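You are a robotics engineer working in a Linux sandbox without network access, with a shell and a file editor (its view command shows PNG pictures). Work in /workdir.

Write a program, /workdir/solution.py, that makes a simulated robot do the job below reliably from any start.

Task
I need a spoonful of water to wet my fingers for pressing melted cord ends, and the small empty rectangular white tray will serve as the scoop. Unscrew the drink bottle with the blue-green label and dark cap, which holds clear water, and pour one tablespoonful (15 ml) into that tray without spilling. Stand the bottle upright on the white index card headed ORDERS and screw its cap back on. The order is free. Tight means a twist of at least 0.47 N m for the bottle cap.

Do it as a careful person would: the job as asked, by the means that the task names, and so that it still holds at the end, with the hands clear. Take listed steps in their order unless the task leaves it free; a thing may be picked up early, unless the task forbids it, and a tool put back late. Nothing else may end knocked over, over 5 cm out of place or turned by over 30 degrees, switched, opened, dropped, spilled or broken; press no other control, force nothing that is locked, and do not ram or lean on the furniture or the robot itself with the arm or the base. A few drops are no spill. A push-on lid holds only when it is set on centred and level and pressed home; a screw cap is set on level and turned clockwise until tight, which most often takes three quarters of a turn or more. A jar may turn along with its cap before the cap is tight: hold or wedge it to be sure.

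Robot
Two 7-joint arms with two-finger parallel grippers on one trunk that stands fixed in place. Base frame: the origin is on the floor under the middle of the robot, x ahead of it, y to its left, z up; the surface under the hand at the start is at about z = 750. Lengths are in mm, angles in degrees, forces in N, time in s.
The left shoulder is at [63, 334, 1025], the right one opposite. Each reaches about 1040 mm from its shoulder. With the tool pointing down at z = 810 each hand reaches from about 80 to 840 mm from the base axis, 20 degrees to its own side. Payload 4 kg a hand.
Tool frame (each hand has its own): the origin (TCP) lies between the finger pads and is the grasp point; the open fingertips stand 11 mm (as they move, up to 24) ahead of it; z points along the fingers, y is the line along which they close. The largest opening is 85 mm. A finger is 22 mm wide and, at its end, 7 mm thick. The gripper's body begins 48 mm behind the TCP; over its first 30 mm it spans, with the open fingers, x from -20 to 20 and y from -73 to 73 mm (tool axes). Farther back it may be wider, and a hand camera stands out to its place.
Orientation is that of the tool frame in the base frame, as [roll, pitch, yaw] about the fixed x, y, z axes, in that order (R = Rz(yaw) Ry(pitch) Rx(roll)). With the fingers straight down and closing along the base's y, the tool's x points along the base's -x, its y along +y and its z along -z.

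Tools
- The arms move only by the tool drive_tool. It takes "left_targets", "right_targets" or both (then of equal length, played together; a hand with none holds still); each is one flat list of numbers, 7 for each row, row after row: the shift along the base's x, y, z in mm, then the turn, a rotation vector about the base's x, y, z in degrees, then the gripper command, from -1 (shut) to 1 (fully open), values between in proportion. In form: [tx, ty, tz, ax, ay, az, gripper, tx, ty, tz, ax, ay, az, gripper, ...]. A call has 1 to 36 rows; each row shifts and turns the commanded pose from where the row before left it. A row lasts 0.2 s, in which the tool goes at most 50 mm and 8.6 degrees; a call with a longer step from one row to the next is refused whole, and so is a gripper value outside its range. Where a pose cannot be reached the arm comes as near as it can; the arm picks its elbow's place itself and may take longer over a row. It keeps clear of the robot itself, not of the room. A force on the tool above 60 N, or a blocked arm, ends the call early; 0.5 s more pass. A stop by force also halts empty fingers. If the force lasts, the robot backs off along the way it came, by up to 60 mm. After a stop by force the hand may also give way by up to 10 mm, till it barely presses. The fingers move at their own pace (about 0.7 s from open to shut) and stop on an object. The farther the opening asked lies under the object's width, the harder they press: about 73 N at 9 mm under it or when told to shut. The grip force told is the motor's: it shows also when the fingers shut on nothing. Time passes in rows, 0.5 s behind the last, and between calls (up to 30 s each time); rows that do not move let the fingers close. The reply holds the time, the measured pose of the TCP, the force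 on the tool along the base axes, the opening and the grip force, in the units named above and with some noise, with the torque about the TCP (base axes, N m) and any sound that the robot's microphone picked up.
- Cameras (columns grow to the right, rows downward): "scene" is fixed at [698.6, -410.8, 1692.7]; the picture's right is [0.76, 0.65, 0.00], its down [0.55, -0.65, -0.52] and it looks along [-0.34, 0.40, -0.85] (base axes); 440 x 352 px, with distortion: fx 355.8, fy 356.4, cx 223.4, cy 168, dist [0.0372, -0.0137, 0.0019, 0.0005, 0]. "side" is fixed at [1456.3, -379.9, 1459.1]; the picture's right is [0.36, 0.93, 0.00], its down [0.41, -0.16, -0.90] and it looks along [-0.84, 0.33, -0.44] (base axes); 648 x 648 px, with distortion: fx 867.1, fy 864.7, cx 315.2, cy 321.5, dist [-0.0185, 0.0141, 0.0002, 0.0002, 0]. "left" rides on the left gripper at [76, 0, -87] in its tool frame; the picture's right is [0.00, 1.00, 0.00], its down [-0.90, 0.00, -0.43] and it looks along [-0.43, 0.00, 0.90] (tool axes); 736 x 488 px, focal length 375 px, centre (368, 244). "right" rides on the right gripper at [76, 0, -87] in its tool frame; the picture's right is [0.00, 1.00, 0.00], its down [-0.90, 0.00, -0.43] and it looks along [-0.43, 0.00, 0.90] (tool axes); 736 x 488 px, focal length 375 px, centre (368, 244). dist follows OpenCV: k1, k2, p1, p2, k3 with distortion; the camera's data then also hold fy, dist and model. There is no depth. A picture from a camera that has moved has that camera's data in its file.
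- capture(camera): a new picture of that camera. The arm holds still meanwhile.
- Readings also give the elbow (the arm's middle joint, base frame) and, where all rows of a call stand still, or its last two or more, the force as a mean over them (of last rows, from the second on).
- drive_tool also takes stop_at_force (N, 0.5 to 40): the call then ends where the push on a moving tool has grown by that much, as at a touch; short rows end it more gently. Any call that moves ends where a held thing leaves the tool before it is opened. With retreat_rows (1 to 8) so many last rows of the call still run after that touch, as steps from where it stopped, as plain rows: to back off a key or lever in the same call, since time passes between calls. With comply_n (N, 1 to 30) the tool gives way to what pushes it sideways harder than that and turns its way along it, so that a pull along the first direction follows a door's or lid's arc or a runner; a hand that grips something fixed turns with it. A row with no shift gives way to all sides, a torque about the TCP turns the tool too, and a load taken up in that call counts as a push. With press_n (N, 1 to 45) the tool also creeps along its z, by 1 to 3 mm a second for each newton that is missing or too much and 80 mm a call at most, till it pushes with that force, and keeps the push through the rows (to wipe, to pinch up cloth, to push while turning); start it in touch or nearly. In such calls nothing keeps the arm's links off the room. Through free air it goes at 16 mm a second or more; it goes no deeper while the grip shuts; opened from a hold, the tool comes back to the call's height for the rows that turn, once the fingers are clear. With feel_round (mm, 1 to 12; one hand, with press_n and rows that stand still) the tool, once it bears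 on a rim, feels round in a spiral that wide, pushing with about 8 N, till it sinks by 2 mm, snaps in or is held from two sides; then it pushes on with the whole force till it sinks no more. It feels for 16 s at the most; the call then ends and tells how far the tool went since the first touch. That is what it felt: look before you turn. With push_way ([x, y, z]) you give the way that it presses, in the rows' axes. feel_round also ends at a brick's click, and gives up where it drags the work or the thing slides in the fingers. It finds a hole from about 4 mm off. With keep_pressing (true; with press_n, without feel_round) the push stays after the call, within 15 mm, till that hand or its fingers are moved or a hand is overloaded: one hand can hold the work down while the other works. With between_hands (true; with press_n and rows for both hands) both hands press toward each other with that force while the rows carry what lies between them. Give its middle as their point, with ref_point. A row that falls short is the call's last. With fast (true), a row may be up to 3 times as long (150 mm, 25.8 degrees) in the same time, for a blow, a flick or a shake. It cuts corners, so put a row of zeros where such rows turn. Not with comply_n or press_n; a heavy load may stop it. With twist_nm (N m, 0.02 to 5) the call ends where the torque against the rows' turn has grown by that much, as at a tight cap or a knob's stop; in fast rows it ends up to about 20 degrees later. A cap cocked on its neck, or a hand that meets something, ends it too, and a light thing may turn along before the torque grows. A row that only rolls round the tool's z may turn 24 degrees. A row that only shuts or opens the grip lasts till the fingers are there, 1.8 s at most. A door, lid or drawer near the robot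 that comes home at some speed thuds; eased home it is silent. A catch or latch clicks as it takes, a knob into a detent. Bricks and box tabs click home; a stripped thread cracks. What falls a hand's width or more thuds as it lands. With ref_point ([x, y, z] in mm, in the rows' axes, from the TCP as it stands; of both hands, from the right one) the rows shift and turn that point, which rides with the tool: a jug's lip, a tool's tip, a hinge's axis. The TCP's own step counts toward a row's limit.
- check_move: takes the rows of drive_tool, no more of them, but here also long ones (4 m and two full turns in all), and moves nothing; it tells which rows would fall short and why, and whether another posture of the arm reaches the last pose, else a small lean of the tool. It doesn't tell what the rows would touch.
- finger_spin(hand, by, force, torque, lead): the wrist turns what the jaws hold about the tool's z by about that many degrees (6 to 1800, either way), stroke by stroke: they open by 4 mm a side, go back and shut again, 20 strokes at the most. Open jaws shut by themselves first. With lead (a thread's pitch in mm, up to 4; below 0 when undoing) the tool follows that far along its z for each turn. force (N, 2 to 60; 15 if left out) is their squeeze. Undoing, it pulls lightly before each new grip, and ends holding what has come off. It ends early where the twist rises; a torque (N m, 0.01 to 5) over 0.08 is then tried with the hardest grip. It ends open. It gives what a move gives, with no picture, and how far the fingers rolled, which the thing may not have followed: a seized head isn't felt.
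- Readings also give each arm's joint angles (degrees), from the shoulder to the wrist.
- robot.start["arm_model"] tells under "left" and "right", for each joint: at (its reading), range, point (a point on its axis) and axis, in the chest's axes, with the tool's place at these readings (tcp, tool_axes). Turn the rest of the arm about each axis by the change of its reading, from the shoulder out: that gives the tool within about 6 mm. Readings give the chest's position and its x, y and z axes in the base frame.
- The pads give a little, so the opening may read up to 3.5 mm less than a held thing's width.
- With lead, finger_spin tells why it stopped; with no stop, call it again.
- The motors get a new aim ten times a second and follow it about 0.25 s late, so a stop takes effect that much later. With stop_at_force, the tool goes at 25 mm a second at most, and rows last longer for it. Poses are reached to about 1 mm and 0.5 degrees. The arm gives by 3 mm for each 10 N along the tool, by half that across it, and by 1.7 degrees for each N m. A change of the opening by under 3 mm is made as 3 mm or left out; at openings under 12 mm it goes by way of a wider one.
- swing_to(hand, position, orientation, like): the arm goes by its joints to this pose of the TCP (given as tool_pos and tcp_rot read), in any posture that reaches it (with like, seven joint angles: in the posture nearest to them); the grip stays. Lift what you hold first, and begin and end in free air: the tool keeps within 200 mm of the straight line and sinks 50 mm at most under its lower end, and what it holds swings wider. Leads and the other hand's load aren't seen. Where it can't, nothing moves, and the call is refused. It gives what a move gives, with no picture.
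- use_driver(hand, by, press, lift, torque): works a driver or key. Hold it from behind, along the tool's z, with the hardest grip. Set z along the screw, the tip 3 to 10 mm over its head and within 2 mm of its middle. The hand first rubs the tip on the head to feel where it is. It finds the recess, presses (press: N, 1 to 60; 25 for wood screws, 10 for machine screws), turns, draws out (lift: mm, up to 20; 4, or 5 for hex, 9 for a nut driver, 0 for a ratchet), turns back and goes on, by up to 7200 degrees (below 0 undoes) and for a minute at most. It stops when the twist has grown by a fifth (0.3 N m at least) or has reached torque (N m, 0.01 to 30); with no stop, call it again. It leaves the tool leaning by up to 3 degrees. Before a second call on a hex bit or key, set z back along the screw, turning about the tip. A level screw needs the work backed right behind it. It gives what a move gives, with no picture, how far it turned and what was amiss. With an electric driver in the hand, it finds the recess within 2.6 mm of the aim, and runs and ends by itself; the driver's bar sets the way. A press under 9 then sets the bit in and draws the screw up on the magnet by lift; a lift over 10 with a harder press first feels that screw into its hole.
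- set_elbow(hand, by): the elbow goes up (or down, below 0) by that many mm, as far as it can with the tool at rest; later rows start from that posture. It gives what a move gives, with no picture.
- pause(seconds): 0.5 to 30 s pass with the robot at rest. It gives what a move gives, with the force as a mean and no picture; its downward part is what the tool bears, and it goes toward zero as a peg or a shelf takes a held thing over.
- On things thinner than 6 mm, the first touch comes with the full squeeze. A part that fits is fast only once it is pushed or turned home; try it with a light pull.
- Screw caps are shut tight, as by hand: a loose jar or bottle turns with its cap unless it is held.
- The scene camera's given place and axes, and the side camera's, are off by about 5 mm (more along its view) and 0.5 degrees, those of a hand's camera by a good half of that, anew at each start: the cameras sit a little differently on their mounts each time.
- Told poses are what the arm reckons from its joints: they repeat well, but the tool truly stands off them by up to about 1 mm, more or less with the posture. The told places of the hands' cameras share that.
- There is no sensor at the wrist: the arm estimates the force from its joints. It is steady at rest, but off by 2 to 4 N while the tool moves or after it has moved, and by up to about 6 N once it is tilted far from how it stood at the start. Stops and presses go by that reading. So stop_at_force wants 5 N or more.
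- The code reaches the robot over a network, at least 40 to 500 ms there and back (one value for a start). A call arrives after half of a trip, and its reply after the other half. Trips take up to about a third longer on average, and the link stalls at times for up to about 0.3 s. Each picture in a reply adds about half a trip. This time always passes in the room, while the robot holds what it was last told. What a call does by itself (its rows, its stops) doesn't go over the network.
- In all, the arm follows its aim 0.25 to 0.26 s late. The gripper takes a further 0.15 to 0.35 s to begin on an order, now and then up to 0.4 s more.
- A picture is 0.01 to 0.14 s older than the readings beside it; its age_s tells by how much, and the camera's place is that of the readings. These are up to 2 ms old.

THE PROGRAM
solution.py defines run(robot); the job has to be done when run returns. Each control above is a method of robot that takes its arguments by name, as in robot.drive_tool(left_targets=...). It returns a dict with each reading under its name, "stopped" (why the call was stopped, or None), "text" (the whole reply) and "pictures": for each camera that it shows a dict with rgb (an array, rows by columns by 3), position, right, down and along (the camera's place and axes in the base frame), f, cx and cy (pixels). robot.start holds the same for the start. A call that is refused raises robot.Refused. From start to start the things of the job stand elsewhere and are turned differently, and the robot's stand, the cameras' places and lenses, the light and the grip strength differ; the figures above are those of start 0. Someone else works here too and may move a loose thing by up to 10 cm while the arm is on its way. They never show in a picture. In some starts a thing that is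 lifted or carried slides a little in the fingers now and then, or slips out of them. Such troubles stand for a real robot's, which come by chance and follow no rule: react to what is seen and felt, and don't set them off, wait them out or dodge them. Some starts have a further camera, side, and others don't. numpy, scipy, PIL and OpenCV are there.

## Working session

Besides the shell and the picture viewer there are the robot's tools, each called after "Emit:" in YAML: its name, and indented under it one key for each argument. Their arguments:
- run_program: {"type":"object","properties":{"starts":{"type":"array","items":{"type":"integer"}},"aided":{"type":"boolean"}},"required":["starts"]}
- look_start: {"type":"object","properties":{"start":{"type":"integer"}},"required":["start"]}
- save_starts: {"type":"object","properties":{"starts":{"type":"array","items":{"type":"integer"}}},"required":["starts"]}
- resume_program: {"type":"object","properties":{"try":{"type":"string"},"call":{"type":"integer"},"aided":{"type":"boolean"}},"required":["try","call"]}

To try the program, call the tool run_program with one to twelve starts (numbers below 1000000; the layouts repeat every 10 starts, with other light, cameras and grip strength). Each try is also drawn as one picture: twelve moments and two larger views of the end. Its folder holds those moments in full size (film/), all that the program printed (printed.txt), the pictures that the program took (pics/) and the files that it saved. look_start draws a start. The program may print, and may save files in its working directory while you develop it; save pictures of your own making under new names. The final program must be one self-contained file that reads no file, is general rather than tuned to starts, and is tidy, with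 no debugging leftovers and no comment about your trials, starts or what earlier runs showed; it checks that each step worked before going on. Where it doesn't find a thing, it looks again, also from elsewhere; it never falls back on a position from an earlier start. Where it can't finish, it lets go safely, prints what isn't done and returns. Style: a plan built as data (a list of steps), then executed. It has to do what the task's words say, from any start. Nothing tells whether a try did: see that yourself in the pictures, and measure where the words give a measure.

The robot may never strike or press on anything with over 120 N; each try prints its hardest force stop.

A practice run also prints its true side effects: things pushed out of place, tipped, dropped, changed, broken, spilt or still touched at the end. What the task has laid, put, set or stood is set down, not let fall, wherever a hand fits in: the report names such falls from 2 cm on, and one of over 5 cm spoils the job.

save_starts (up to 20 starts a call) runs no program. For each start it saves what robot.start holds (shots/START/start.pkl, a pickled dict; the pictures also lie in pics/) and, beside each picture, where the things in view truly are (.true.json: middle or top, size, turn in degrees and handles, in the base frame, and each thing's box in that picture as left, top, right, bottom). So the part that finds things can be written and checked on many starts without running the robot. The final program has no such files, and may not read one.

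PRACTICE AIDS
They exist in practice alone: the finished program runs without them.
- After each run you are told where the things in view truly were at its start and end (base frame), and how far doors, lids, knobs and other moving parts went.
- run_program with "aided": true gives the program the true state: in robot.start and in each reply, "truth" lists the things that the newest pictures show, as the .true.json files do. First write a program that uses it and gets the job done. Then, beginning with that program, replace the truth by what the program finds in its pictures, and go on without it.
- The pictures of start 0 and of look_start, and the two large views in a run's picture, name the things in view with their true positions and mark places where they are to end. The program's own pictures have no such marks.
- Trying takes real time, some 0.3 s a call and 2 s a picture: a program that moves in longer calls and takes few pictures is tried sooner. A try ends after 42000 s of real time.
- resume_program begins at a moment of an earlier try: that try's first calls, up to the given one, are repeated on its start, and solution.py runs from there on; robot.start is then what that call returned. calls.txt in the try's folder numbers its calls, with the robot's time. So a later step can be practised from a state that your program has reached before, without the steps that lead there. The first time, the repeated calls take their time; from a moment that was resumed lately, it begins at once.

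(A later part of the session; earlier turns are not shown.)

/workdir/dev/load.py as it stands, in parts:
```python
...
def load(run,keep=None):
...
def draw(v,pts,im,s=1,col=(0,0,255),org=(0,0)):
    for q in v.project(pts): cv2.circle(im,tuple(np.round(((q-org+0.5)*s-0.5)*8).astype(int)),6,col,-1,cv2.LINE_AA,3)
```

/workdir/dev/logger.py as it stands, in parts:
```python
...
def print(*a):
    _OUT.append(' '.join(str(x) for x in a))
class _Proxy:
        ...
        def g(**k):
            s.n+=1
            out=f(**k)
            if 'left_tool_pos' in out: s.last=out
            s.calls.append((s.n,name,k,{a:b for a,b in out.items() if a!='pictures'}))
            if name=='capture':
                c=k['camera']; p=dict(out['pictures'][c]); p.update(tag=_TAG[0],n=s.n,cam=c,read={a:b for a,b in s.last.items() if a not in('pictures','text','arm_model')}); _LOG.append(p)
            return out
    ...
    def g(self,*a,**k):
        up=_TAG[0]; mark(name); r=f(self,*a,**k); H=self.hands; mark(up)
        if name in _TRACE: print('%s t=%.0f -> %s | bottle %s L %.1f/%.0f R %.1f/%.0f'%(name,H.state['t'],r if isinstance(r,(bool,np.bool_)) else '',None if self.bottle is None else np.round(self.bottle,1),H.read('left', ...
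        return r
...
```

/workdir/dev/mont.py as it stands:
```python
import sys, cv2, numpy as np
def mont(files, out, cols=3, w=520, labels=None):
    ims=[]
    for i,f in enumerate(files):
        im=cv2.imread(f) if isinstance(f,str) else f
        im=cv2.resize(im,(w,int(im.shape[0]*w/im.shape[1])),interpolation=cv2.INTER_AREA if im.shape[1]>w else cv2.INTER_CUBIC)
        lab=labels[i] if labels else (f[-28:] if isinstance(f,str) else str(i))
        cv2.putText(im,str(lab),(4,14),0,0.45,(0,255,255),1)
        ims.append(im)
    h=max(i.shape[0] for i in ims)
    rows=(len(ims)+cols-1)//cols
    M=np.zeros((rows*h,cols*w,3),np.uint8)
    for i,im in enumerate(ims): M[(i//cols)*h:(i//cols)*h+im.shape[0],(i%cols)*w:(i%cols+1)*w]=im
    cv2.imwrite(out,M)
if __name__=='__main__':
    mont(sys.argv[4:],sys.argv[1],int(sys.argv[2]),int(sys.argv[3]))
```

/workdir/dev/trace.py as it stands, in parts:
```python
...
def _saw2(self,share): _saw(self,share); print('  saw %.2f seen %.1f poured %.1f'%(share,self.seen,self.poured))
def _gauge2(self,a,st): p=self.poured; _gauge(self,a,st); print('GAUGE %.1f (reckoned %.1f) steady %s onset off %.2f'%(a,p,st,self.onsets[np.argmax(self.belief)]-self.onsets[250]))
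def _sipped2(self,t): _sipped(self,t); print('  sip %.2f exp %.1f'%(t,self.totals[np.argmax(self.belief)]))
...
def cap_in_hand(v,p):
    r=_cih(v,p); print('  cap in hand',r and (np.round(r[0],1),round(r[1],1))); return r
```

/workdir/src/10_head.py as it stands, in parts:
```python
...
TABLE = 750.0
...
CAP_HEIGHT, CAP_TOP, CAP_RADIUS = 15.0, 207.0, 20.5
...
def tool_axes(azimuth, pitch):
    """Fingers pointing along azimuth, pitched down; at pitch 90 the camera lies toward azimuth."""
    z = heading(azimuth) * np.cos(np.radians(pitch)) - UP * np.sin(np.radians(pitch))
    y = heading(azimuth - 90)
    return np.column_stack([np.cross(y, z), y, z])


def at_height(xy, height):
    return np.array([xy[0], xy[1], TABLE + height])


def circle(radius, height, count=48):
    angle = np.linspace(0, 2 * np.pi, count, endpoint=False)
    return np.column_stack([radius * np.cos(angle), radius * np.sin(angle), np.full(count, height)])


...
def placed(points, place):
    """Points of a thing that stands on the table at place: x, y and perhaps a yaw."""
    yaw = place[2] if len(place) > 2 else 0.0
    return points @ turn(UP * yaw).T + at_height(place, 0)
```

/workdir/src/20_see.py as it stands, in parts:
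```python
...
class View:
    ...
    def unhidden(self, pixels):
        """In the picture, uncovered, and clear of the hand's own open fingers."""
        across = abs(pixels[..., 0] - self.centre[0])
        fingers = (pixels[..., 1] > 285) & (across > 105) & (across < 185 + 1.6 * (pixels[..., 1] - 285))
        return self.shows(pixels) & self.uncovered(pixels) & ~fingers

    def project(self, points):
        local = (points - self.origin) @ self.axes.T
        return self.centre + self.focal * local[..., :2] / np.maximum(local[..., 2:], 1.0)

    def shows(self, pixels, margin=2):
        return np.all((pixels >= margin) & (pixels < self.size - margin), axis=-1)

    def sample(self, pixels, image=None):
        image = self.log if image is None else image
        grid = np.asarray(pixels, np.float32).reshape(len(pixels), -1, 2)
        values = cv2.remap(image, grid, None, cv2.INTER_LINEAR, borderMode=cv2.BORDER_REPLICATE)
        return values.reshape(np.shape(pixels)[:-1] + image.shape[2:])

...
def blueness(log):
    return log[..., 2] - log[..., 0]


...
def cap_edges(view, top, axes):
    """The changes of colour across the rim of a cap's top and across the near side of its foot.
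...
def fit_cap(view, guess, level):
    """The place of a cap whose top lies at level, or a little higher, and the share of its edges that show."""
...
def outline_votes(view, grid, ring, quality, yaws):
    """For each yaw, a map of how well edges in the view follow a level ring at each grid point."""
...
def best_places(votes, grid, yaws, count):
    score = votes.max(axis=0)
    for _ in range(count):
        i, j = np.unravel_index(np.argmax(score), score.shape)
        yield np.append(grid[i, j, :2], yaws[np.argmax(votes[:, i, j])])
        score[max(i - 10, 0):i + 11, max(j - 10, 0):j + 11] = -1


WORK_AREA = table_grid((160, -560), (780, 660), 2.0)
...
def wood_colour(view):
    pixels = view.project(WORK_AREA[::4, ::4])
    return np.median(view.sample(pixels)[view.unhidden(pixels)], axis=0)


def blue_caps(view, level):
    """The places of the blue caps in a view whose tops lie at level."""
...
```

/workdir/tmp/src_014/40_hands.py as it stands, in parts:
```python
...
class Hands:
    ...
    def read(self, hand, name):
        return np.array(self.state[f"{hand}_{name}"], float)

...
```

Emit:
run_program:
  starts: [80,81,82,83,84,85,86,87,88,89]
  aided: true

```text
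start 80: the program ran to its end; ended at 401 s after 156 calls; force stops 0; side effects: none; picture: runs/015_start80/film.png
truly, at the start (base frame, mm): sports drink bottle middle [522.0, -91.0, 852.0], turned 133.0 degrees; bead tray middle [499.0, -247.0, 759.0], turned -153.0 degrees; index card middle [421.0, 361.0, 751.0], turned -162.0 degrees; bottle cap middle [522.0, -91.0, 950.0], turned 133.0 degrees; shaker lid middle [677.0, 185.0, 831.0], turned -52.0 degrees; pepper dial middle [676.0, 186.0, 830.0], turned to 90.0 degrees (shut 0.0, open 90.0); shaker lid middle [706.0, 148.0, 831.0], turned -70.0 degrees; salt dial middle [707.0, 148.0, 830.0], turned to 0.0 degrees (shut 0.0, open 90.0); paracord middle [630.0, 103.0, 753.0]; pepper shaker middle [677.0, 185.0, 791.0], turned -52.0 degrees; salt shaker middle [706.0, 148.0, 791.0], turned -70.0 degrees
truly, at the end (base frame, mm): sports drink bottle middle [425.0, 361.0, 854.0], turned -180.0 degrees; bead tray middle [499.0, -247.0, 759.0], turned -153.0 degrees; index card middle [421.0, 361.0, 751.0], turned -162.0 degrees; bottle cap middle [425.0, 361.0, 952.0], turned 85.0 degrees; paracord offcut middle [566.0, 476.0, 752.0]; paracord offcut middle [571.0, -506.0, 752.0]; paracord middle [653.0, -365.0, 753.0]
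truly, parts that move: pepper dial turns from 0 (shut) to 90 (open) degrees: 90 at the start, 90 to 90 on the way, 90 at the end; salt dial turns from 0 (shut) to 90 (open) degrees: 0 at the start, 0 to 0 on the way, 0 at the end; right sunglasses arm turns from 0 (shut) to 90 (open) degrees: 0 at the start, 0 to 0 on the way, 0 at the end; left sunglasses arm turns from 0 (shut) to 82 (open) degrees: -0 at the start, -0 to -0 on the way, -0 at the end; gas lever slides from 0 (shut) to 3 (open) mm: -0 at the start, -0 to -0 on the way, -0 at the end; spark wheel turns from 0 (shut) to 360 (open) degrees: 0 at the start, 0 to 0 on the way, 0 at the end

start 81: the program ran to its end; ended at 429 s after 182 calls; force stops 0; side effects: none; picture: runs/015_start81/film.png
truly, at the start (base frame, mm): sports drink bottle middle [520.0, 50.0, 852.0], turned -57.0 degrees; bead tray middle [332.0, -115.0, 759.0], turned 159.0 degrees; index card middle [452.0, 343.0, 751.0], turned -115.0 degrees; bottle cap middle [520.0, 50.0, 950.0], turned -57.0 degrees
truly, at the end (base frame, mm): sports drink bottle middle [450.0, 343.0, 854.0], turned -33.0 degrees; bead tray middle [332.0, -115.0, 759.0], turned 159.0 degrees; index card middle [452.0, 343.0, 751.0], turned -115.0 degrees; bottle cap middle [450.0, 343.0, 952.0], turned -118.0 degrees; paracord offcut middle [566.0, 426.0, 752.0]; paracord offcut middle [571.0, -556.0, 752.0]; paracord middle [653.0, -415.0, 753.0]
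truly, parts that move: pepper dial turns from 0 (shut) to 90 (open) degrees: 90 at the start, 90 to 90 on the way, 90 at the end; salt dial turns from 0 (shut) to 90 (open) degrees: 0 at the start, 0 to 0 on the way, 0 at the end; left sunglasses arm turns from 0 (shut) to 82 (open) degrees: -0 at the start, -0 to -0 on the way, -0 at the end; right sunglasses arm turns from 0 (shut) to 90 (open) degrees: 0 at the start, 0 to 0 on the way, 0 at the end; spark wheel turns from 0 (shut) to 360 (open) degrees: 0 at the start, 0 to 0 on the way, 0 at the end

start 82: the program ran to its end; ended at 438 s after 160 calls; force stops 0; side effects: none; picture: runs/015_start82/film.png
truly, at the start (base frame, mm): sports drink bottle middle [501.0, 56.0, 852.0], turned 73.0 degrees; bead tray middle [423.0, -96.0, 759.0], turned 31.0 degrees; index card middle [416.0, 293.0, 751.0], turned -145.0 degrees; bottle cap middle [501.0, 56.0, 950.0], turned 73.0 degrees; shaker lid middle [627.0, 185.0, 831.0], turned -52.0 degrees; pepper dial middle [626.0, 186.0, 830.0], turned to 90.0 degrees (shut 0.0, open 90.0); shaker lid middle [656.0, 148.0, 831.0], turned -70.0 degrees; salt dial middle [657.0, 148.0, 830.0], turned to 0.0 degrees (shut 0.0, open 90.0); pepper shaker middle [627.0, 185.0, 791.0], turned -52.0 degrees; paracord middle [580.0, 103.0, 753.0]; salt shaker middle [656.0, 148.0, 791.0], turned -70.0 degrees
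truly, at the end (base frame, mm): sports drink bottle middle [417.0, 293.0, 854.0], turned 110.0 degrees; bead tray middle [423.0, -96.0, 759.0], turned 31.0 degrees; index card middle [416.0, 293.0, 751.0], turned -145.0 degrees; bottle cap middle [417.0, 293.0, 952.0], turned 7.0 degrees; paracord offcut middle [516.0, 476.0, 752.0]; paracord offcut middle [521.0, -506.0, 752.0]; paracord middle [603.0, -365.0, 753.0]; shaker lid middle [627.0, 185.0, 831.0], turned -52.0 degrees; pepper dial middle [626.0, 186.0, 830.0], turned to 90.0 degrees (shut 0.0, open 90.0)
truly, parts that move: pepper dial turns from 0 (shut) to 90 (open) degrees: 90 at the start, 90 to 90 on the way, 90 at the end; salt dial turns from 0 (shut) to 90 (open) degrees: 0 at the start, 0 to 0 on the way, 0 at the end; right sunglasses arm turns from 0 (shut) to 90 (open) degrees: 0 at the start, 0 to 0 on the way, 0 at the end; left sunglasses arm turns from 0 (shut) to 82 (open) degrees: -0 at the start, -0 to -0 on the way, -0 at the end; gas lever slides from 0 (shut) to 3 (open) mm: -0 at the start, -0 to -0 on the way, -0 at the end; spark wheel turns from 0 (shut) to 360 (open) degrees: 0 at the start, 0 to 0 on the way, 0 at the end; green plunger slides from 0 (shut) to 4 (open) mm: -0 at the start, -0 to -0 on the way, -0 at the end

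start 83: the program ran to its end; ended at 476 s after 199 calls; force stops 0; side effects: none; picture: runs/015_start83/film.png
truly, at the start (base frame, mm): sports drink bottle middle [490.0, -19.0, 852.0], turned 40.0 degrees; bead tray middle [295.0, -270.0, 759.0], turned 64.0 degrees; index card middle [370.0, 280.0, 751.0], turned -89.0 degrees; bottle cap middle [490.0, -19.0, 950.0], turned 40.0 degrees; paracord middle [603.0, -365.0, 753.0]; shaker lid middle [626.0, 186.0, 831.0], turned -52.0 degrees
truly, at the end (base frame, mm): sports drink bottle middle [371.0, 278.0, 854.0], turned 69.0 degrees; bead tray middle [295.0, -270.0, 759.0], turned 64.0 degrees; index card middle [370.0, 280.0, 751.0], turned -89.0 degrees; bottle cap middle [371.0, 278.0, 952.0], turned -27.0 degrees; paracord offcut middle [516.0, 476.0, 752.0]; paracord offcut middle [521.0, -506.0, 752.0]; paracord middle [603.0, -365.0, 753.0]; shaker lid middle [626.0, 186.0, 831.0], turned -52.0 degrees; pepper dial middle [626.0, 186.0, 830.0], turned to 90.0 degrees (shut 0.0, open 90.0)
truly, parts that move: pepper dial turns from 0 (shut) to 90 (open) degrees: 90 at the start, 90 to 90 on the way, 90 at the end; salt dial turns from 0 (shut) to 90 (open) degrees: 0 at the start, 0 to 0 on the way, 0 at the end; right sunglasses arm turns from 0 (shut) to 90 (open) degrees: 0 at the start, 0 to 0 on the way, 0 at the end; left sunglasses arm turns from 0 (shut) to 82 (open) degrees: -0 at the start, -0 to -0 on the way, -0 at the end; gas lever slides from 0 (shut) to 3 (open) mm: -0 at the start, -0 to -0 on the way, -0 at the end; spark wheel turns from 0 (shut) to 360 (open) degrees: 0 at the start, 0 to 0 on the way, 0 at the end

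start 84: the program ran to its end; ended at 428 s after 159 calls; force stops 0; side effects: none; picture: runs/015_start84/film.png
truly, at the start (base frame, mm): sports drink bottle middle [532.0, -56.0, 852.0], turned -63.0 degrees; bead tray middle [515.0, -226.0, 759.0], turned -42.0 degrees; index card middle [367.0, 30.0, 751.0], turned -113.0 degrees; bottle cap middle [532.0, -56.0, 950.0], turned -63.0 degrees; paracord middle [653.0, -415.0, 753.0]; shaker lid middle [677.0, 135.0, 831.0], turned -52.0 degrees; pepper dial middle [676.0, 136.0, 830.0], turned to 90.0 degrees (shut 0.0, open 90.0); paracord offcut middle [571.0, -556.0, 752.0]
truly, at the end (base frame, mm): sports drink bottle middle [366.0, 33.0, 854.0], turned -70.0 degrees; bead tray middle [515.0, -226.0, 759.0], turned -42.0 degrees; index card middle [367.0, 30.0, 751.0], turned -113.0 degrees; paracord offcut middle [566.0, 426.0, 752.0]; paracord offcut middle [571.0, -556.0, 752.0]; bottle cap middle [366.0, 33.0, 952.0], turned -160.0 degrees; paracord middle [653.0, -415.0, 753.0]
truly, parts that move: pepper dial turns from 0 (shut) to 90 (open) degrees: 90 at the start, 90 to 90 on the way, 90 at the end; salt dial turns from 0 (shut) to 90 (open) degrees: 0 at the start, 0 to 0 on the way, 0 at the end; left sunglasses arm turns from 0 (shut) to 82 (open) degrees: -0 at the start, -0 to -0 on the way, -0 at the end; right sunglasses arm turns from 0 (shut) to 90 (open) degrees: 0 at the start, 0 to 0 on the way, 0 at the end; gas lever slides from 0 (shut) to 3 (open) mm: -0 at the start, -0 to -0 on the way, -0 at the end; spark wheel turns from 0 (shut) to 360 (open) degrees: 0 at the start, 0 to 0 on the way, 0 at the end

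start 85: the program ran to its end; ended at 464 s after 206 calls; force stops 0; side effects: none; picture: runs/015_start85/film.png
truly, at the start (base frame, mm): sports drink bottle middle [511.0, -101.0, 852.0], turned -177.0 degrees; bead tray middle [468.0, -304.0, 759.0], turned -167.0 degrees; index card middle [420.0, 321.0, 751.0], turned 84.0 degrees; bottle cap middle [511.0, -101.0, 950.0], turned -177.0 degrees; paracord middle [603.0, -415.0, 753.0]; beaded sleeve middle [674.0, -351.0, 758.0], turned 130.0 degrees; lighter middle [679.0, -347.0, 758.0], turned 130.0 degrees; shaker lid middle [627.0, 135.0, 831.0], turned -52.0 degrees; pepper dial middle [626.0, 136.0, 830.0], turned to 90.0 degrees (shut 0.0, open 90.0); paracord offcut middle [521.0, -556.0, 752.0]; right sunglasses arm middle [711.0, -194.0, 773.0], turned to 0.0 degrees (shut 0.0, open 90.0); shaker lid middle [656.0, 98.0, 831.0], turned -70.0 degrees; salt dial middle [657.0, 98.0, 830.0], turned to 0.0 degrees (shut 0.0, open 90.0)
truly, at the end (base frame, mm): sports drink bottle middle [419.0, 322.0, 854.0], turned -133.0 degrees; bead tray middle [468.0, -304.0, 759.0], turned -167.0 degrees; index card middle [420.0, 321.0, 751.0], turned 84.0 degrees; bottle cap middle [419.0, 322.0, 952.0], turned 130.0 degrees; paracord offcut middle [516.0, 426.0, 752.0]; paracord middle [603.0, -415.0, 753.0]; paracord offcut middle [521.0, -556.0, 752.0]
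truly, parts that move: pepper dial turns from 0 (shut) to 90 (open) degrees: 90 at the start, 90 to 90 on the way, 90 at the end; right sunglasses arm turns from 0 (shut) to 90 (open) degrees: 0 at the start, 0 to 0 on the way, 0 at the end; salt dial turns from 0 (shut) to 90 (open) degrees: 0 at the start, 0 to 0 on the way, 0 at the end; left sunglasses arm turns from 0 (shut) to 82 (open) degrees: -0 at the start, -0 to -0 on the way, -0 at the end; gas lever slides from 0 (shut) to 3 (open) mm: -0 at the start, -0 to -0 on the way, -0 at the end; spark wheel turns from 0 (shut) to 360 (open) degrees: 0 at the start, 0 to 0 on the way, 0 at the end; green plunger slides from 0 (shut) to 4 (open) mm: -0 at the start, -0 to -0 on the way, -0 at the end

start 86: the program ran to its end; ended at 510 s after 219 calls; force stops 0; side effects: none; picture: runs/015_start86/film.png
truly, at the start (base frame, mm): sports drink bottle middle [496.0, 129.0, 852.0], turned 72.0 degrees; bead tray middle [282.0, -16.0, 759.0], turned 3.0 degrees; index card middle [310.0, 253.0, 751.0], turned -27.0 degrees; bottle cap middle [496.0, 129.0, 950.0], turned 72.0 degrees; paracord offcut middle [516.0, 476.0, 752.0]; green plunger middle [645.0, 612.0, 756.0], slid to -0.0 (shut 0.0, open 4.0); cord lock middle [655.0, 608.0, 756.0], turned -115.0 degrees; shaker lid middle [627.0, 185.0, 831.0], turned -52.0 degrees; pepper dial middle [626.0, 186.0, 830.0], turned to 90.0 degrees (shut 0.0, open 90.0); pepper shaker middle [627.0, 185.0, 791.0], turned -52.0 degrees
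truly, at the end (base frame, mm): sports drink bottle middle [310.0, 254.0, 854.0], turned 91.0 degrees; bead tray middle [282.0, -16.0, 759.0], turned 3.0 degrees; index card middle [310.0, 253.0, 751.0], turned -27.0 degrees; bottle cap middle [310.0, 254.0, 952.0], turned -10.0 degrees; paracord offcut middle [516.0, 476.0, 752.0]; paracord offcut middle [521.0, -506.0, 752.0]; paracord middle [603.0, -365.0, 753.0]; shaker lid middle [627.0, 185.0, 831.0], turned -52.0 degrees; pepper dial middle [626.0, 186.0, 830.0], turned to 90.0 degrees (shut 0.0, open 90.0)
truly, parts that move: green plunger slides from 0 (shut) to 4 (open) mm: -0 at the start, -0 to -0 on the way, -0 at the end; pepper dial turns from 0 (shut) to 90 (open) degrees: 90 at the start, 90 to 90 on the way, 90 at the end; salt dial turns from 0 (shut) to 90 (open) degrees: 0 at the start, 0 to 0 on the way, 0 at the end; right sunglasses arm turns from 0 (shut) to 90 (open) degrees: 0 at the start, 0 to 0 on the way, 0 at the end; left sunglasses arm turns from 0 (shut) to 82 (open) degrees: -0 at the start, -0 to -0 on the way, -0 at the end; gas lever slides from 0 (shut) to 3 (open) mm: -0 at the start, -0 to -0 on the way, -0 at the end; spark wheel turns from 0 (shut) to 360 (open) degrees: 0 at the start, 0 to 0 on the way, 0 at the end

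start 87: the program ran to its end; ended at 192 s after 89 calls; force stops 0; side effects: none; picture: runs/015_start87/film.png
truly, at the start (base frame, mm): sports drink bottle middle [540.0, 141.0, 852.0], turned 52.0 degrees; bead tray middle [378.0, 26.0, 759.0], turned 139.0 degrees; index card middle [415.0, 443.0, 751.0], turned -133.0 degrees; bottle cap middle [540.0, 141.0, 950.0], turned 52.0 degrees; paracord offcut middle [566.0, 526.0, 752.0]; shaker lid middle [677.0, 235.0, 831.0], turned -52.0 degrees; pepper dial middle [676.0, 236.0, 830.0], turned to 90.0 degrees (shut 0.0, open 90.0); paracord middle [630.0, 153.0, 753.0]
truly, at the end (base frame, mm): sports drink bottle middle [503.0, 93.0, 852.0], turned 51.0 degrees; bead tray middle [378.0, 26.0, 759.0], turned 139.0 degrees; index card middle [415.0, 443.0, 751.0], turned -133.0 degrees; bottle cap middle [503.0, 93.0, 950.0], turned 51.0 degrees; paracord offcut middle [571.0, -456.0, 752.0]; paracord offcut middle [566.0, 526.0, 752.0]; shaker lid middle [677.0, 235.0, 831.0], turned -52.0 degrees; pepper dial middle [676.0, 236.0, 830.0], turned to 90.0 degrees (shut 0.0, open 90.0)
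truly, parts that move: pepper dial turns from 0 (shut) to 90 (open) degrees: 90 at the start, 90 to 90 on the way, 90 at the end; salt dial turns from 0 (shut) to 90 (open) degrees: 0 at the start, 0 to 0 on the way, 0 at the end; left sunglasses arm turns from 0 (shut) to 82 (open) degrees: -0 at the start, -0 to -0 on the way, -0 at the end; right sunglasses arm turns from 0 (shut) to 90 (open) degrees: 0 at the start, 0 to 0 on the way, 0 at the end

start 88: the program ran to its end; ended at 392 s after 156 calls; force stops 0; side effects: none; picture: runs/015_start88/film.png
truly, at the start (base frame, mm): sports drink bottle middle [542.0, -49.0, 852.0], turned 158.0 degrees; bead tray middle [333.0, -198.0, 759.0], turned -173.0 degrees; index card middle [459.0, 321.0, 751.0], turned -60.0 degrees; bottle cap middle [542.0, -49.0, 950.0], turned 158.0 degrees; shaker lid middle [677.0, 135.0, 831.0], turned -52.0 degrees; pepper dial middle [676.0, 136.0, 830.0], turned to 90.0 degrees (shut 0.0, open 90.0); shaker lid middle [706.0, 98.0, 831.0], turned -70.0 degrees; salt dial middle [707.0, 98.0, 830.0], turned to 0.0 degrees (shut 0.0, open 90.0); pepper shaker middle [677.0, 135.0, 791.0], turned -52.0 degrees; paracord middle [630.0, 53.0, 753.0]
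truly, at the end (base frame, mm): sports drink bottle middle [459.0, 321.0, 854.0], turned -171.0 degrees; bead tray middle [333.0, -198.0, 759.0], turned -173.0 degrees; index card middle [459.0, 321.0, 751.0], turned -60.0 degrees; bottle cap middle [459.0, 321.0, 952.0], turned 104.0 degrees; paracord offcut middle [566.0, 426.0, 752.0]; paracord offcut middle [571.0, -556.0, 752.0]; paracord middle [653.0, -415.0, 753.0]
truly, parts that move: pepper dial turns from 0 (shut) to 90 (open) degrees: 90 at the start, 90 to 90 on the way, 90 at the end; salt dial turns from 0 (shut) to 90 (open) degrees: 0 at the start, 0 to 0 on the way, 0 at the end; left sunglasses arm turns from 0 (shut) to 82 (open) degrees: -0 at the start, -0 to -0 on the way, -0 at the end; right sunglasses arm turns from 0 (shut) to 90 (open) degrees: 0 at the start, 0 to 0 on the way, 0 at the end; gas lever slides from 0 (shut) to 3 (open) mm: -0 at the start, -0 to -0 on the way, -0 at the end; spark wheel turns from 0 (shut) to 360 (open) degrees: 0 at the start, 0 to 0 on the way, 0 at the end

start 89: the program ran to its end; ended at 376 s after 147 calls; force stops 0; side effects: none; picture: runs/015_start89/film.png
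truly, at the start (base frame, mm): sports drink bottle middle [494.0, 22.0, 852.0], turned 161.0 degrees; bead tray middle [474.0, -124.0, 759.0], turned 72.0 degrees; index card middle [286.0, 25.0, 751.0], turned 105.0 degrees; bottle cap middle [494.0, 22.0, 950.0], turned 161.0 degrees; right sunglasses arm middle [711.0, -144.0, 773.0], turned to 0.0 degrees (shut 0.0, open 90.0); left sunglasses arm middle [696.0, -24.0, 773.0], turned to -0.0 degrees (shut 0.0, open 82.0); bottle cap middle [852.0, -140.0, 950.0], turned -80.0 degrees; paracord middle [603.0, -365.0, 753.0]; shaker lid middle [627.0, 185.0, 831.0], turned -52.0 degrees; beaded sleeve middle [674.0, -301.0, 758.0], turned 130.0 degrees; pepper dial middle [626.0, 186.0, 830.0], turned to 90.0 degrees (shut 0.0, open 90.0); lighter middle [679.0, -297.0, 758.0], turned 130.0 degrees; paracord middle [580.0, 103.0, 753.0]
truly, at the end (base frame, mm): sports drink bottle middle [286.0, 28.0, 854.0], turned 142.0 degrees; bead tray middle [474.0, -124.0, 759.0], turned 72.0 degrees; index card middle [286.0, 25.0, 751.0], turned 105.0 degrees; paracord offcut middle [516.0, 476.0, 752.0]; paracord offcut middle [521.0, -506.0, 752.0]; paracord middle [603.0, -365.0, 753.0]; shaker lid middle [627.0, 185.0, 831.0], turned -52.0 degrees; pepper dial middle [626.0, 186.0, 830.0], turned to 90.0 degrees (shut 0.0, open 90.0)
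truly, parts that move: right sunglasses arm turns from 0 (shut) to 90 (open) degrees: 0 at the start, 0 to 0 on the way, 0 at the end; left sunglasses arm turns from 0 (shut) to 82 (open) degrees: -0 at the start, -0 to -0 on the way, -0 at the end; pepper dial turns from 0 (shut) to 90 (open) degrees: 90 at the start, 90 to 90 on the way, 90 at the end; salt dial turns from 0 (shut) to 90 (open) degrees: 0 at the start, 0 to 0 on the way, 0 at the end; gas lever slides from 0 (shut) to 3 (open) mm: -0 at the start, -0 to -0 on the way, -0 at the end; spark wheel turns from 0 (shut) to 360 (open) degrees: 0 at the start, 0 to 0 on the way, 0 at the end
```

```bash
cd /workdir; cat runs/015_start87/out.txt; for s in 80 81 82 83 84 85 86 88 89; do echo == $s $(grep -E "GAUGE|cap in hand|seat_cap|spin 900|Not done|slid True|^carry " runs/015_start$s/out.txt | sed -e 's/| bottle.*//' -e 's/the twist at the wrist rose to the torque asked for/tight/' -e 's/onset off//' -e 's/cap in hand//' -e 's/array//' -e 's/np.float64//' -e 's/strokes.*//'| tr '\n' ';'); done
```

```text
survey t=47 ->  | bottle [538.6 141. ] L 85.2/0 R 85.2/0
squeeze t=99 -> True | bottle [538.7 142. ] L 66.4/32 R 85.2/0
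water [162.1 163.5]
close_in t=99 -> True | bottle [538.7 142. ] L 66.4/32 R 85.2/0
take_bottle t=99 ->  | bottle [537.2 140.4] L 66.4/32 R 85.2/0
squeeze t=133 -> True | bottle [500.6  98.2] L 66.4/32 R 85.2/0
water [161.5 162.9]
close_in t=133 -> True | bottle [500.6  98.2] L 66.4/32 R 85.2/0
bring_within_reach t=136 ->  | bottle [499.3  97.1] L 66.4/32 R 85.2/0
reach_for_cap t=138 -> False | bottle [499.3  97.1] L 66.4/32 R 62.0/0
reach_for_cap t=144 -> False | bottle [499.1  96.9] L 66.4/33 R 62.4/0
squeeze t=159 -> True | bottle [499.4  97.1] L 65.6/40 R 62.4/0
reach_for_cap t=161 -> False | bottle [499.4  97.1] L 65.6/40 R 62.0/0
Not done: unscrew the cap: the cap did not come off
Not done: lay the cap aside: an earlier step failed
Not done: pour a tablespoonful into the tray: an earlier step failed
Not done: stand the bottle up again: an earlier step failed
Not done: set the cap on the neck: an earlier step failed
Not done: screw the cap tight: an earlier step failed
Not done: stand the bottle on the card: an earlier step failed
clear_right_hand t=170 ->  | bottle [500.2  93.7] L 65.6/40 R 62.4/0
clear_left_hand t=192 ->  | bottle [500.2  93.7] L 84.8/0 R 62.4/0
== 80 GAUGE 14.2 (reckoned 19.0) steady True -0.06; (([ 0.3, 0.2, 21.2]), (-0.0)); (([-0.1, 0.5, 21.8]), (-0.0));seat_cap t=293 -> True ;spin 900 tight | 264.0 ;carry t=393 -> ;
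== 81 GAUGE 12.2 (reckoned 14.3) steady True -0.02;GAUGE 15.1 (reckoned 19.0) steady True -0.02; (([-0.5, 0.9, 25.8]), (-0.0)); (([-0.7, 0.7, 26.5]), (-0.0));seat_cap t=326 -> True ;spin 900 tight | 259.0 ;carry t=421 -> ;
== 82 GAUGE 14.5 (reckoned 14.7) steady True -0.06; (([-0.5, -0.3, 21.1]), (-0.0)); (([-0.4, -0.6, 21.3]), (-0.0));seat_cap t=320 -> True ;spin 900 tight | 260.0 ;carry t=429 -> ;
== 83 GAUGE 11.9 (reckoned 14.6) steady True 0.14;GAUGE 15.1 (reckoned 19.0) steady True 0.10; (([-1.6, -0.1, 26.8]), (-0.0)); (([-1.4, -0.1, 27.2]), (-0.0));seat_cap t=355 -> True ;spin 900 tight | 264.0 ;carry t=446 -> ;carry t=468 -> ;
== 84 GAUGE 13.6 (reckoned 16.2) steady True 0.06; (([-0.8, -0.5, 26.3]), (-0.0)); (([-1.1, -0.5, 26.9]), (-0.0));seat_cap t=320 -> True ;spin 900 tight | 254.0 ;carry t=416 -> ;
== 85 slid True -8/0.80 -11/0.75;GAUGE 1.7 (reckoned 1.5) steady False 0.00;GAUGE 12.8 (reckoned 14.7) steady True 0.00;GAUGE 14.5 (reckoned 14.8) steady True 0.02; (([-0.9, -1. , 26.1]), (-0.0)); (([-0.4, -0.6, 25.9]), (-0.0));seat_cap t=361 -> True ;spin 900 tight | 263.0 ;carry t=456 -> ;
== 86 GAUGE 12.5 (reckoned 14.8) steady True 0.12; slid True -1/0.20 -5/0.30;GAUGE 12.8 (reckoned 14.7) steady False 0.12;GAUGE 14.3 (reckoned 16.1) steady True 0.16; (([-0.2, 0.1, 33.2]), (-0.0)); (([-0.2, 0.2, 32.9]), (-0.0));seat_cap t=394 -> True ;spin 900 tight | 259.0 ;carry t=494 -> ;
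== 88 GAUGE 13.7 (reckoned 16.7) steady True 0.02; (([-0.4, -0.1, 26.3]), (-0.0)); (([-0.2, -0. , 22.7]), (-0.0));seat_cap t=286 -> True ;spin 900 tight | 254.0 ;carry t=384 -> ;
== 89 GAUGE 15.7 (reckoned 19.0) steady True 0.00; (([-1.1, -0.3, 28.3]), (-0.0)); (([-1.2, -0.4, 28.3]), (-0.0));seat_cap t=278 -> True ;spin 900 tight | 254.0 ;carry t=366 -> ;
```

```bash
cd /workdir && cat > tmp/v87.py <<'E'
exec(open('/workdir/dev/load.py').read())
L=load('015_start87',lambda p:p['cam']=='right' and p['n']>=50)
ims=[]
for p in L:
    v=p['v']; T=np.array(p['T']['bottle cap']['centre'][:2])
    pl,sup=fit_cap(v,T,CAP_TOP); wood=wood_colour(v)
    top=np.median(v.sample(v.project(placed(circle(13,CAP_TOP),pl))),axis=0)-wood
    votes=outline_votes(v,WORK_AREA,circle(CAP_RADIUS-0.3,CAP_TOP-0.3),blueness,[0])
    print(p['n'],T,pl.round(1),round(sup,2),top.round(2),wood.round(2),[g.round() for g in best_places(votes,WORK_AREA,[0],3)],list(blue_caps(v,CAP_TOP)),p['pose']['right'][0])
    im=np.ascontiguousarray(p['rgb'][...,::-1]); draw(v,placed(circle(CAP_RADIUS,CAP_TOP),pl),im); ims.append(im)
cv2.imwrite('/workdir/tmp/a.png',np.hstack(ims[:2]))
E
python3 tmp/v87.py
```

```text
61 [502.  96.] [499.3  97.1] 1.0 [-0.6  -0.07  0.4 ] [5.05 4.77 4.43] [array([498.,  96.,   0.]), array([412.,  56.,   0.]), array([474., 138.,   0.])] [array([499.3050375 ,  97.10471916])] [ 445.2   44.7 1051.6]
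63 [502.  96.] [500.2  98. ] 0.67 [-0.72 -0.23  0.2 ] [4.97 4.67 4.3 ] [array([502., 100.,   0.]), array([474., 108.,   0.]), array([522., 122.,   0.])] [] [499.5  97.1 998.7]
66 [502.  96.] [499.1  96.9] 0.96 [-0.57 -0.04  0.42] [5.07 4.79 4.45] [array([498.,  96.,   0.]), array([412.,  54.,   0.]), array([472., 136.,   0.])] [array([499.14604187,  96.94857788])] [ 443.2   42.3 1052.4]
68 [502.  96.] [500.3  97.9] 0.66 [-0.72 -0.23  0.2 ] [4.94 4.65 4.27] [array([502., 100.,   0.]), array([522., 122.,   0.]), array([472., 108.,   0.])] [] [498.7  96.7 998.6]
71 [502.  96.] [499.4  97.1] 0.97 [-0.58 -0.05  0.43] [4.96 4.68 4.34] [array([500.,  96.,   0.]), array([412.,  54.,   0.]), array([472., 136.,   0.])] [array([499.35471058,  97.06603432])] [ 443.7   42.8 1051.9]
79 [503.  93.] [501.4  95. ] 0.65 [-0.67 -0.19  0.19] [4.87 4.57 4.19] [array([504.,  98.,   0.]), array([474., 108.,   0.]), array([524., 120.,   0.])] [] [498.9  97.  999.5]
82 [503.  93.] [500.2  93.7] 1.0 [-0.59 -0.05  0.42] [4.89 4.6  4.26] [array([500.,  94.,   0.]), array([412.,  54.,   0.]), array([472., 136.,   0.])] [array([500.2486248 ,  93.73275375])] [ 443.6   42.6 1052.7]
```

View /workdir/tmp/a.png

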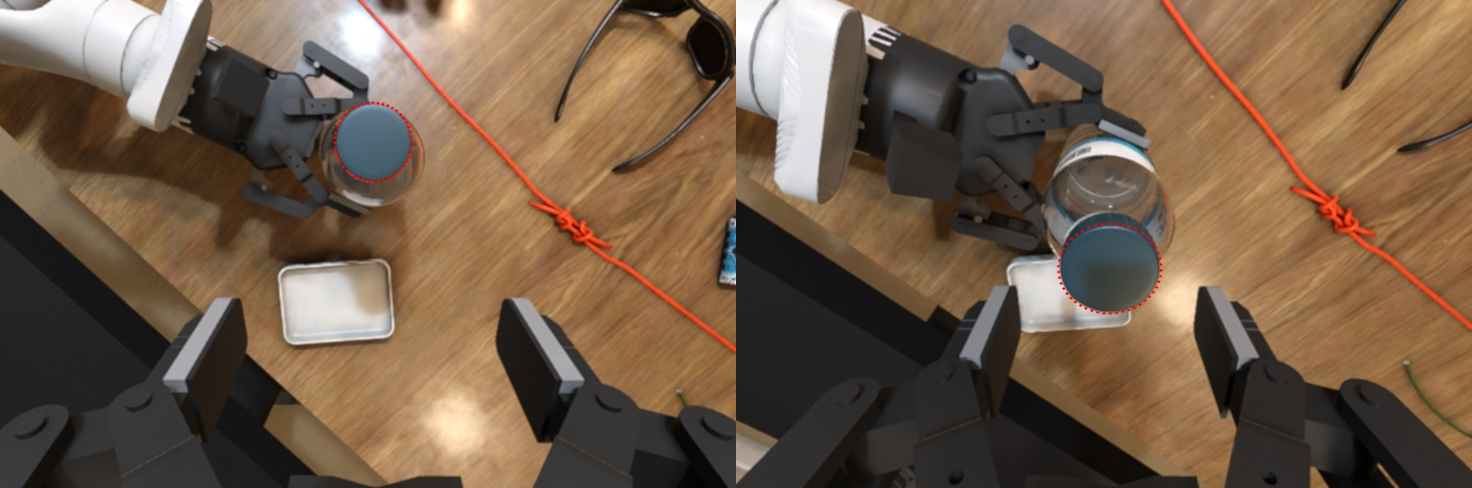

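```bash
cd /workdir && nproc && cat > tmp/capstat.py <<'E'
exec(open('/workdir/dev/load.py').read())
from multiprocessing import Pool
def job(run):
    out=[]
    L=load(run,lambda p:p['n']>0)
    for p in L:
        v=p['v']; h=p['cam']
        if 'bottle cap' not in p['T'] or p['pose'][h][1][2,2]>-0.6 or p['read'][h+'_width']<55: continue
        c=np.array(p['T']['bottle cap']['centre']); level=CAP_TOP if c[2]>900 else CAP_HEIGHT
        if abs(c[2]-TABLE+7.5-level)>6: continue
        px=v.project(placed(circle(CAP_RADIUS,level),c[:2]))
        if not v.shows(px).all(): continue
        wood=wood_colour(v)
        votes=outline_votes(v,WORK_AREA,circle(CAP_RADIUS-0.3,level-0.3),blueness,[0])
        for g in best_places(votes,WORK_AREA,[0],3):
            pl,sup=fit_cap(v,g[:2],level)
            top=np.median(v.sample(v.project(placed(circle(13,level),pl))),axis=0)-wood
            e=max((cap_edges(v,at_height(pl,level+d),tool_axes(0,90)) for d in (0,3)),key=lambda e:np.tanh(e/1.2).mean())
            out.append((run,p['n'],level,np.linalg.norm(v.origin-c),np.linalg.norm(pl-c[:2]),sup,blueness(top),top[0],np.mean(e>0.45),np.mean(e>0.3),np.tanh(e/1.2).mean(),bool(v.unhidden(px).all())))
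    return out
if __name__=='__main__':
    runs=[os.path.basename(d) for d in sorted(glob.glob('/workdir/runs/01[0145]_*'))]
    with Pool(4) as P: R=sum(P.map(job,runs),[])
    pickle.dump(R,open('/workdir/tmp/capstat.pkl','wb'))
E
time timeout 570 python3 tmp/capstat.py; python3 - <<'E'
import pickle,numpy as np
R=pickle.load(open('/workdir/tmp/capstat.pkl','rb'))
for level in (207,15):
  for close in (True,False):
    T=[r for r in R if r[2]==level and (r[3]<190)==close and r[4]<5]; F=[r for r in R if r[2]==level and (r[3]<190)==close and r[4]>=5]
    n=len({r[:2] for r in R if r[2]==level and (r[3]<190)==close})
    a=np.array([r[4:11] for r in T]); print(level,'close' if close else 'far','pics',n,'true',len({r[:2] for r in T}),'err p50/max',np.percentile(a[:,0],[50,100]).round(1),'\n  min',a.min(0).round(2),'p5',np.percentile(a,5,axis=0).round(2),'max top0',a[:,3].max().round(2))
    Fb=sorted([r for r in F if r[6]>0.4 and r[7]<0.2],key=lambda r:-r[8])
    print('  false blue',len(Fb),[(r[0][-2:],r[1],round(r[4]),round(r[5],2),round(r[8],2),round(r[10],2)) for r in Fb[:6]])
E
```

```text
2
207 close pics 92 true 92 err p50/max [1.1 3.9] 
  min [ 0.07  0.65  0.64 -1.62  0.8   0.87  0.61] p5 [ 0.3   0.75  0.76 -1.51  0.88  0.95  0.68] max top0 -0.67
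  false blue 82 [('82', 36, 30, 0.64, np.float64(0.71), np.float32(0.58)), ('86', 184, 35, 0.6, np.float64(0.69), np.float32(0.61)), ('65', 41, 36, 0.57, np.float64(0.65), np.float32(0.56)), ('83', 36, 33, 0.51, np.float64(0.65), np.float32(0.53)), ('61', 43, 34, 0.5, np.float64(0.62), np.float32(0.54)), ('73', 37, 33, 0.49, np.float64(0.62), np.float32(0.49))]
207 far pics 364 true 364 err p50/max [1.  4.1] 
  min [ 0.    0.78  0.49 -1.17  0.92  1.    0.7 ] p5 [ 0.28  0.92  0.92 -1.06  1.    1.    0.81] max top0 0.1
  false blue 173 [('85', 13, 46, 0.62, np.float64(0.85), np.float32(0.63)), ('87', 3, 44, 0.64, np.float64(0.83), np.float32(0.67)), ('67', 3, 44, 0.65, np.float64(0.82), np.float32(0.67)), ('77', 3, 43, 0.62, np.float64(0.81), np.float32(0.62)), ('57', 3, 45, 0.6, np.float64(0.78), np.float32(0.64)), ('66', 11, 50, 0.61, np.float64(0.73), np.float32(0.58))]
15 close pics 9 true 9 err p50/max [1.1 2.1] 
  min [ 0.19  0.98  0.99 -1.25  1.    1.    0.79] p5 [ 0.36  0.99  1.01 -1.23  1.    1.    0.81] max top0 -0.85
  false blue 0 []
15 far pics 71 true 58 err p50/max [1.1 4.6] 
  min [ 0.12  0.82  0.7  -1.11  1.    1.    0.73] p5 [ 0.23  1.    0.71 -1.09  1.    1.    0.76] max top0 -0.36
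  false blue 95 [('84', 102, 292, 0.73, np.float64(0.79), np.float32(0.7)), ('88', 96, 207, 0.68, np.float64(0.79), np.float32(0.69)), ('83', 134, 202, 0.7, np.float64(0.78), np.float32(0.66)), ('85', 146, 364, 0.6, np.float64(0.78), np.float32(0.62)), ('83', 134, 193, 0.63, np.float64(0.77), np.float32(0.66)), ('84', 102, 303, 0.71, np.float64(0.77), np.float32(0.69))]
real	0m57.816s
user	1m39.442s
sys	0m11.851s
```

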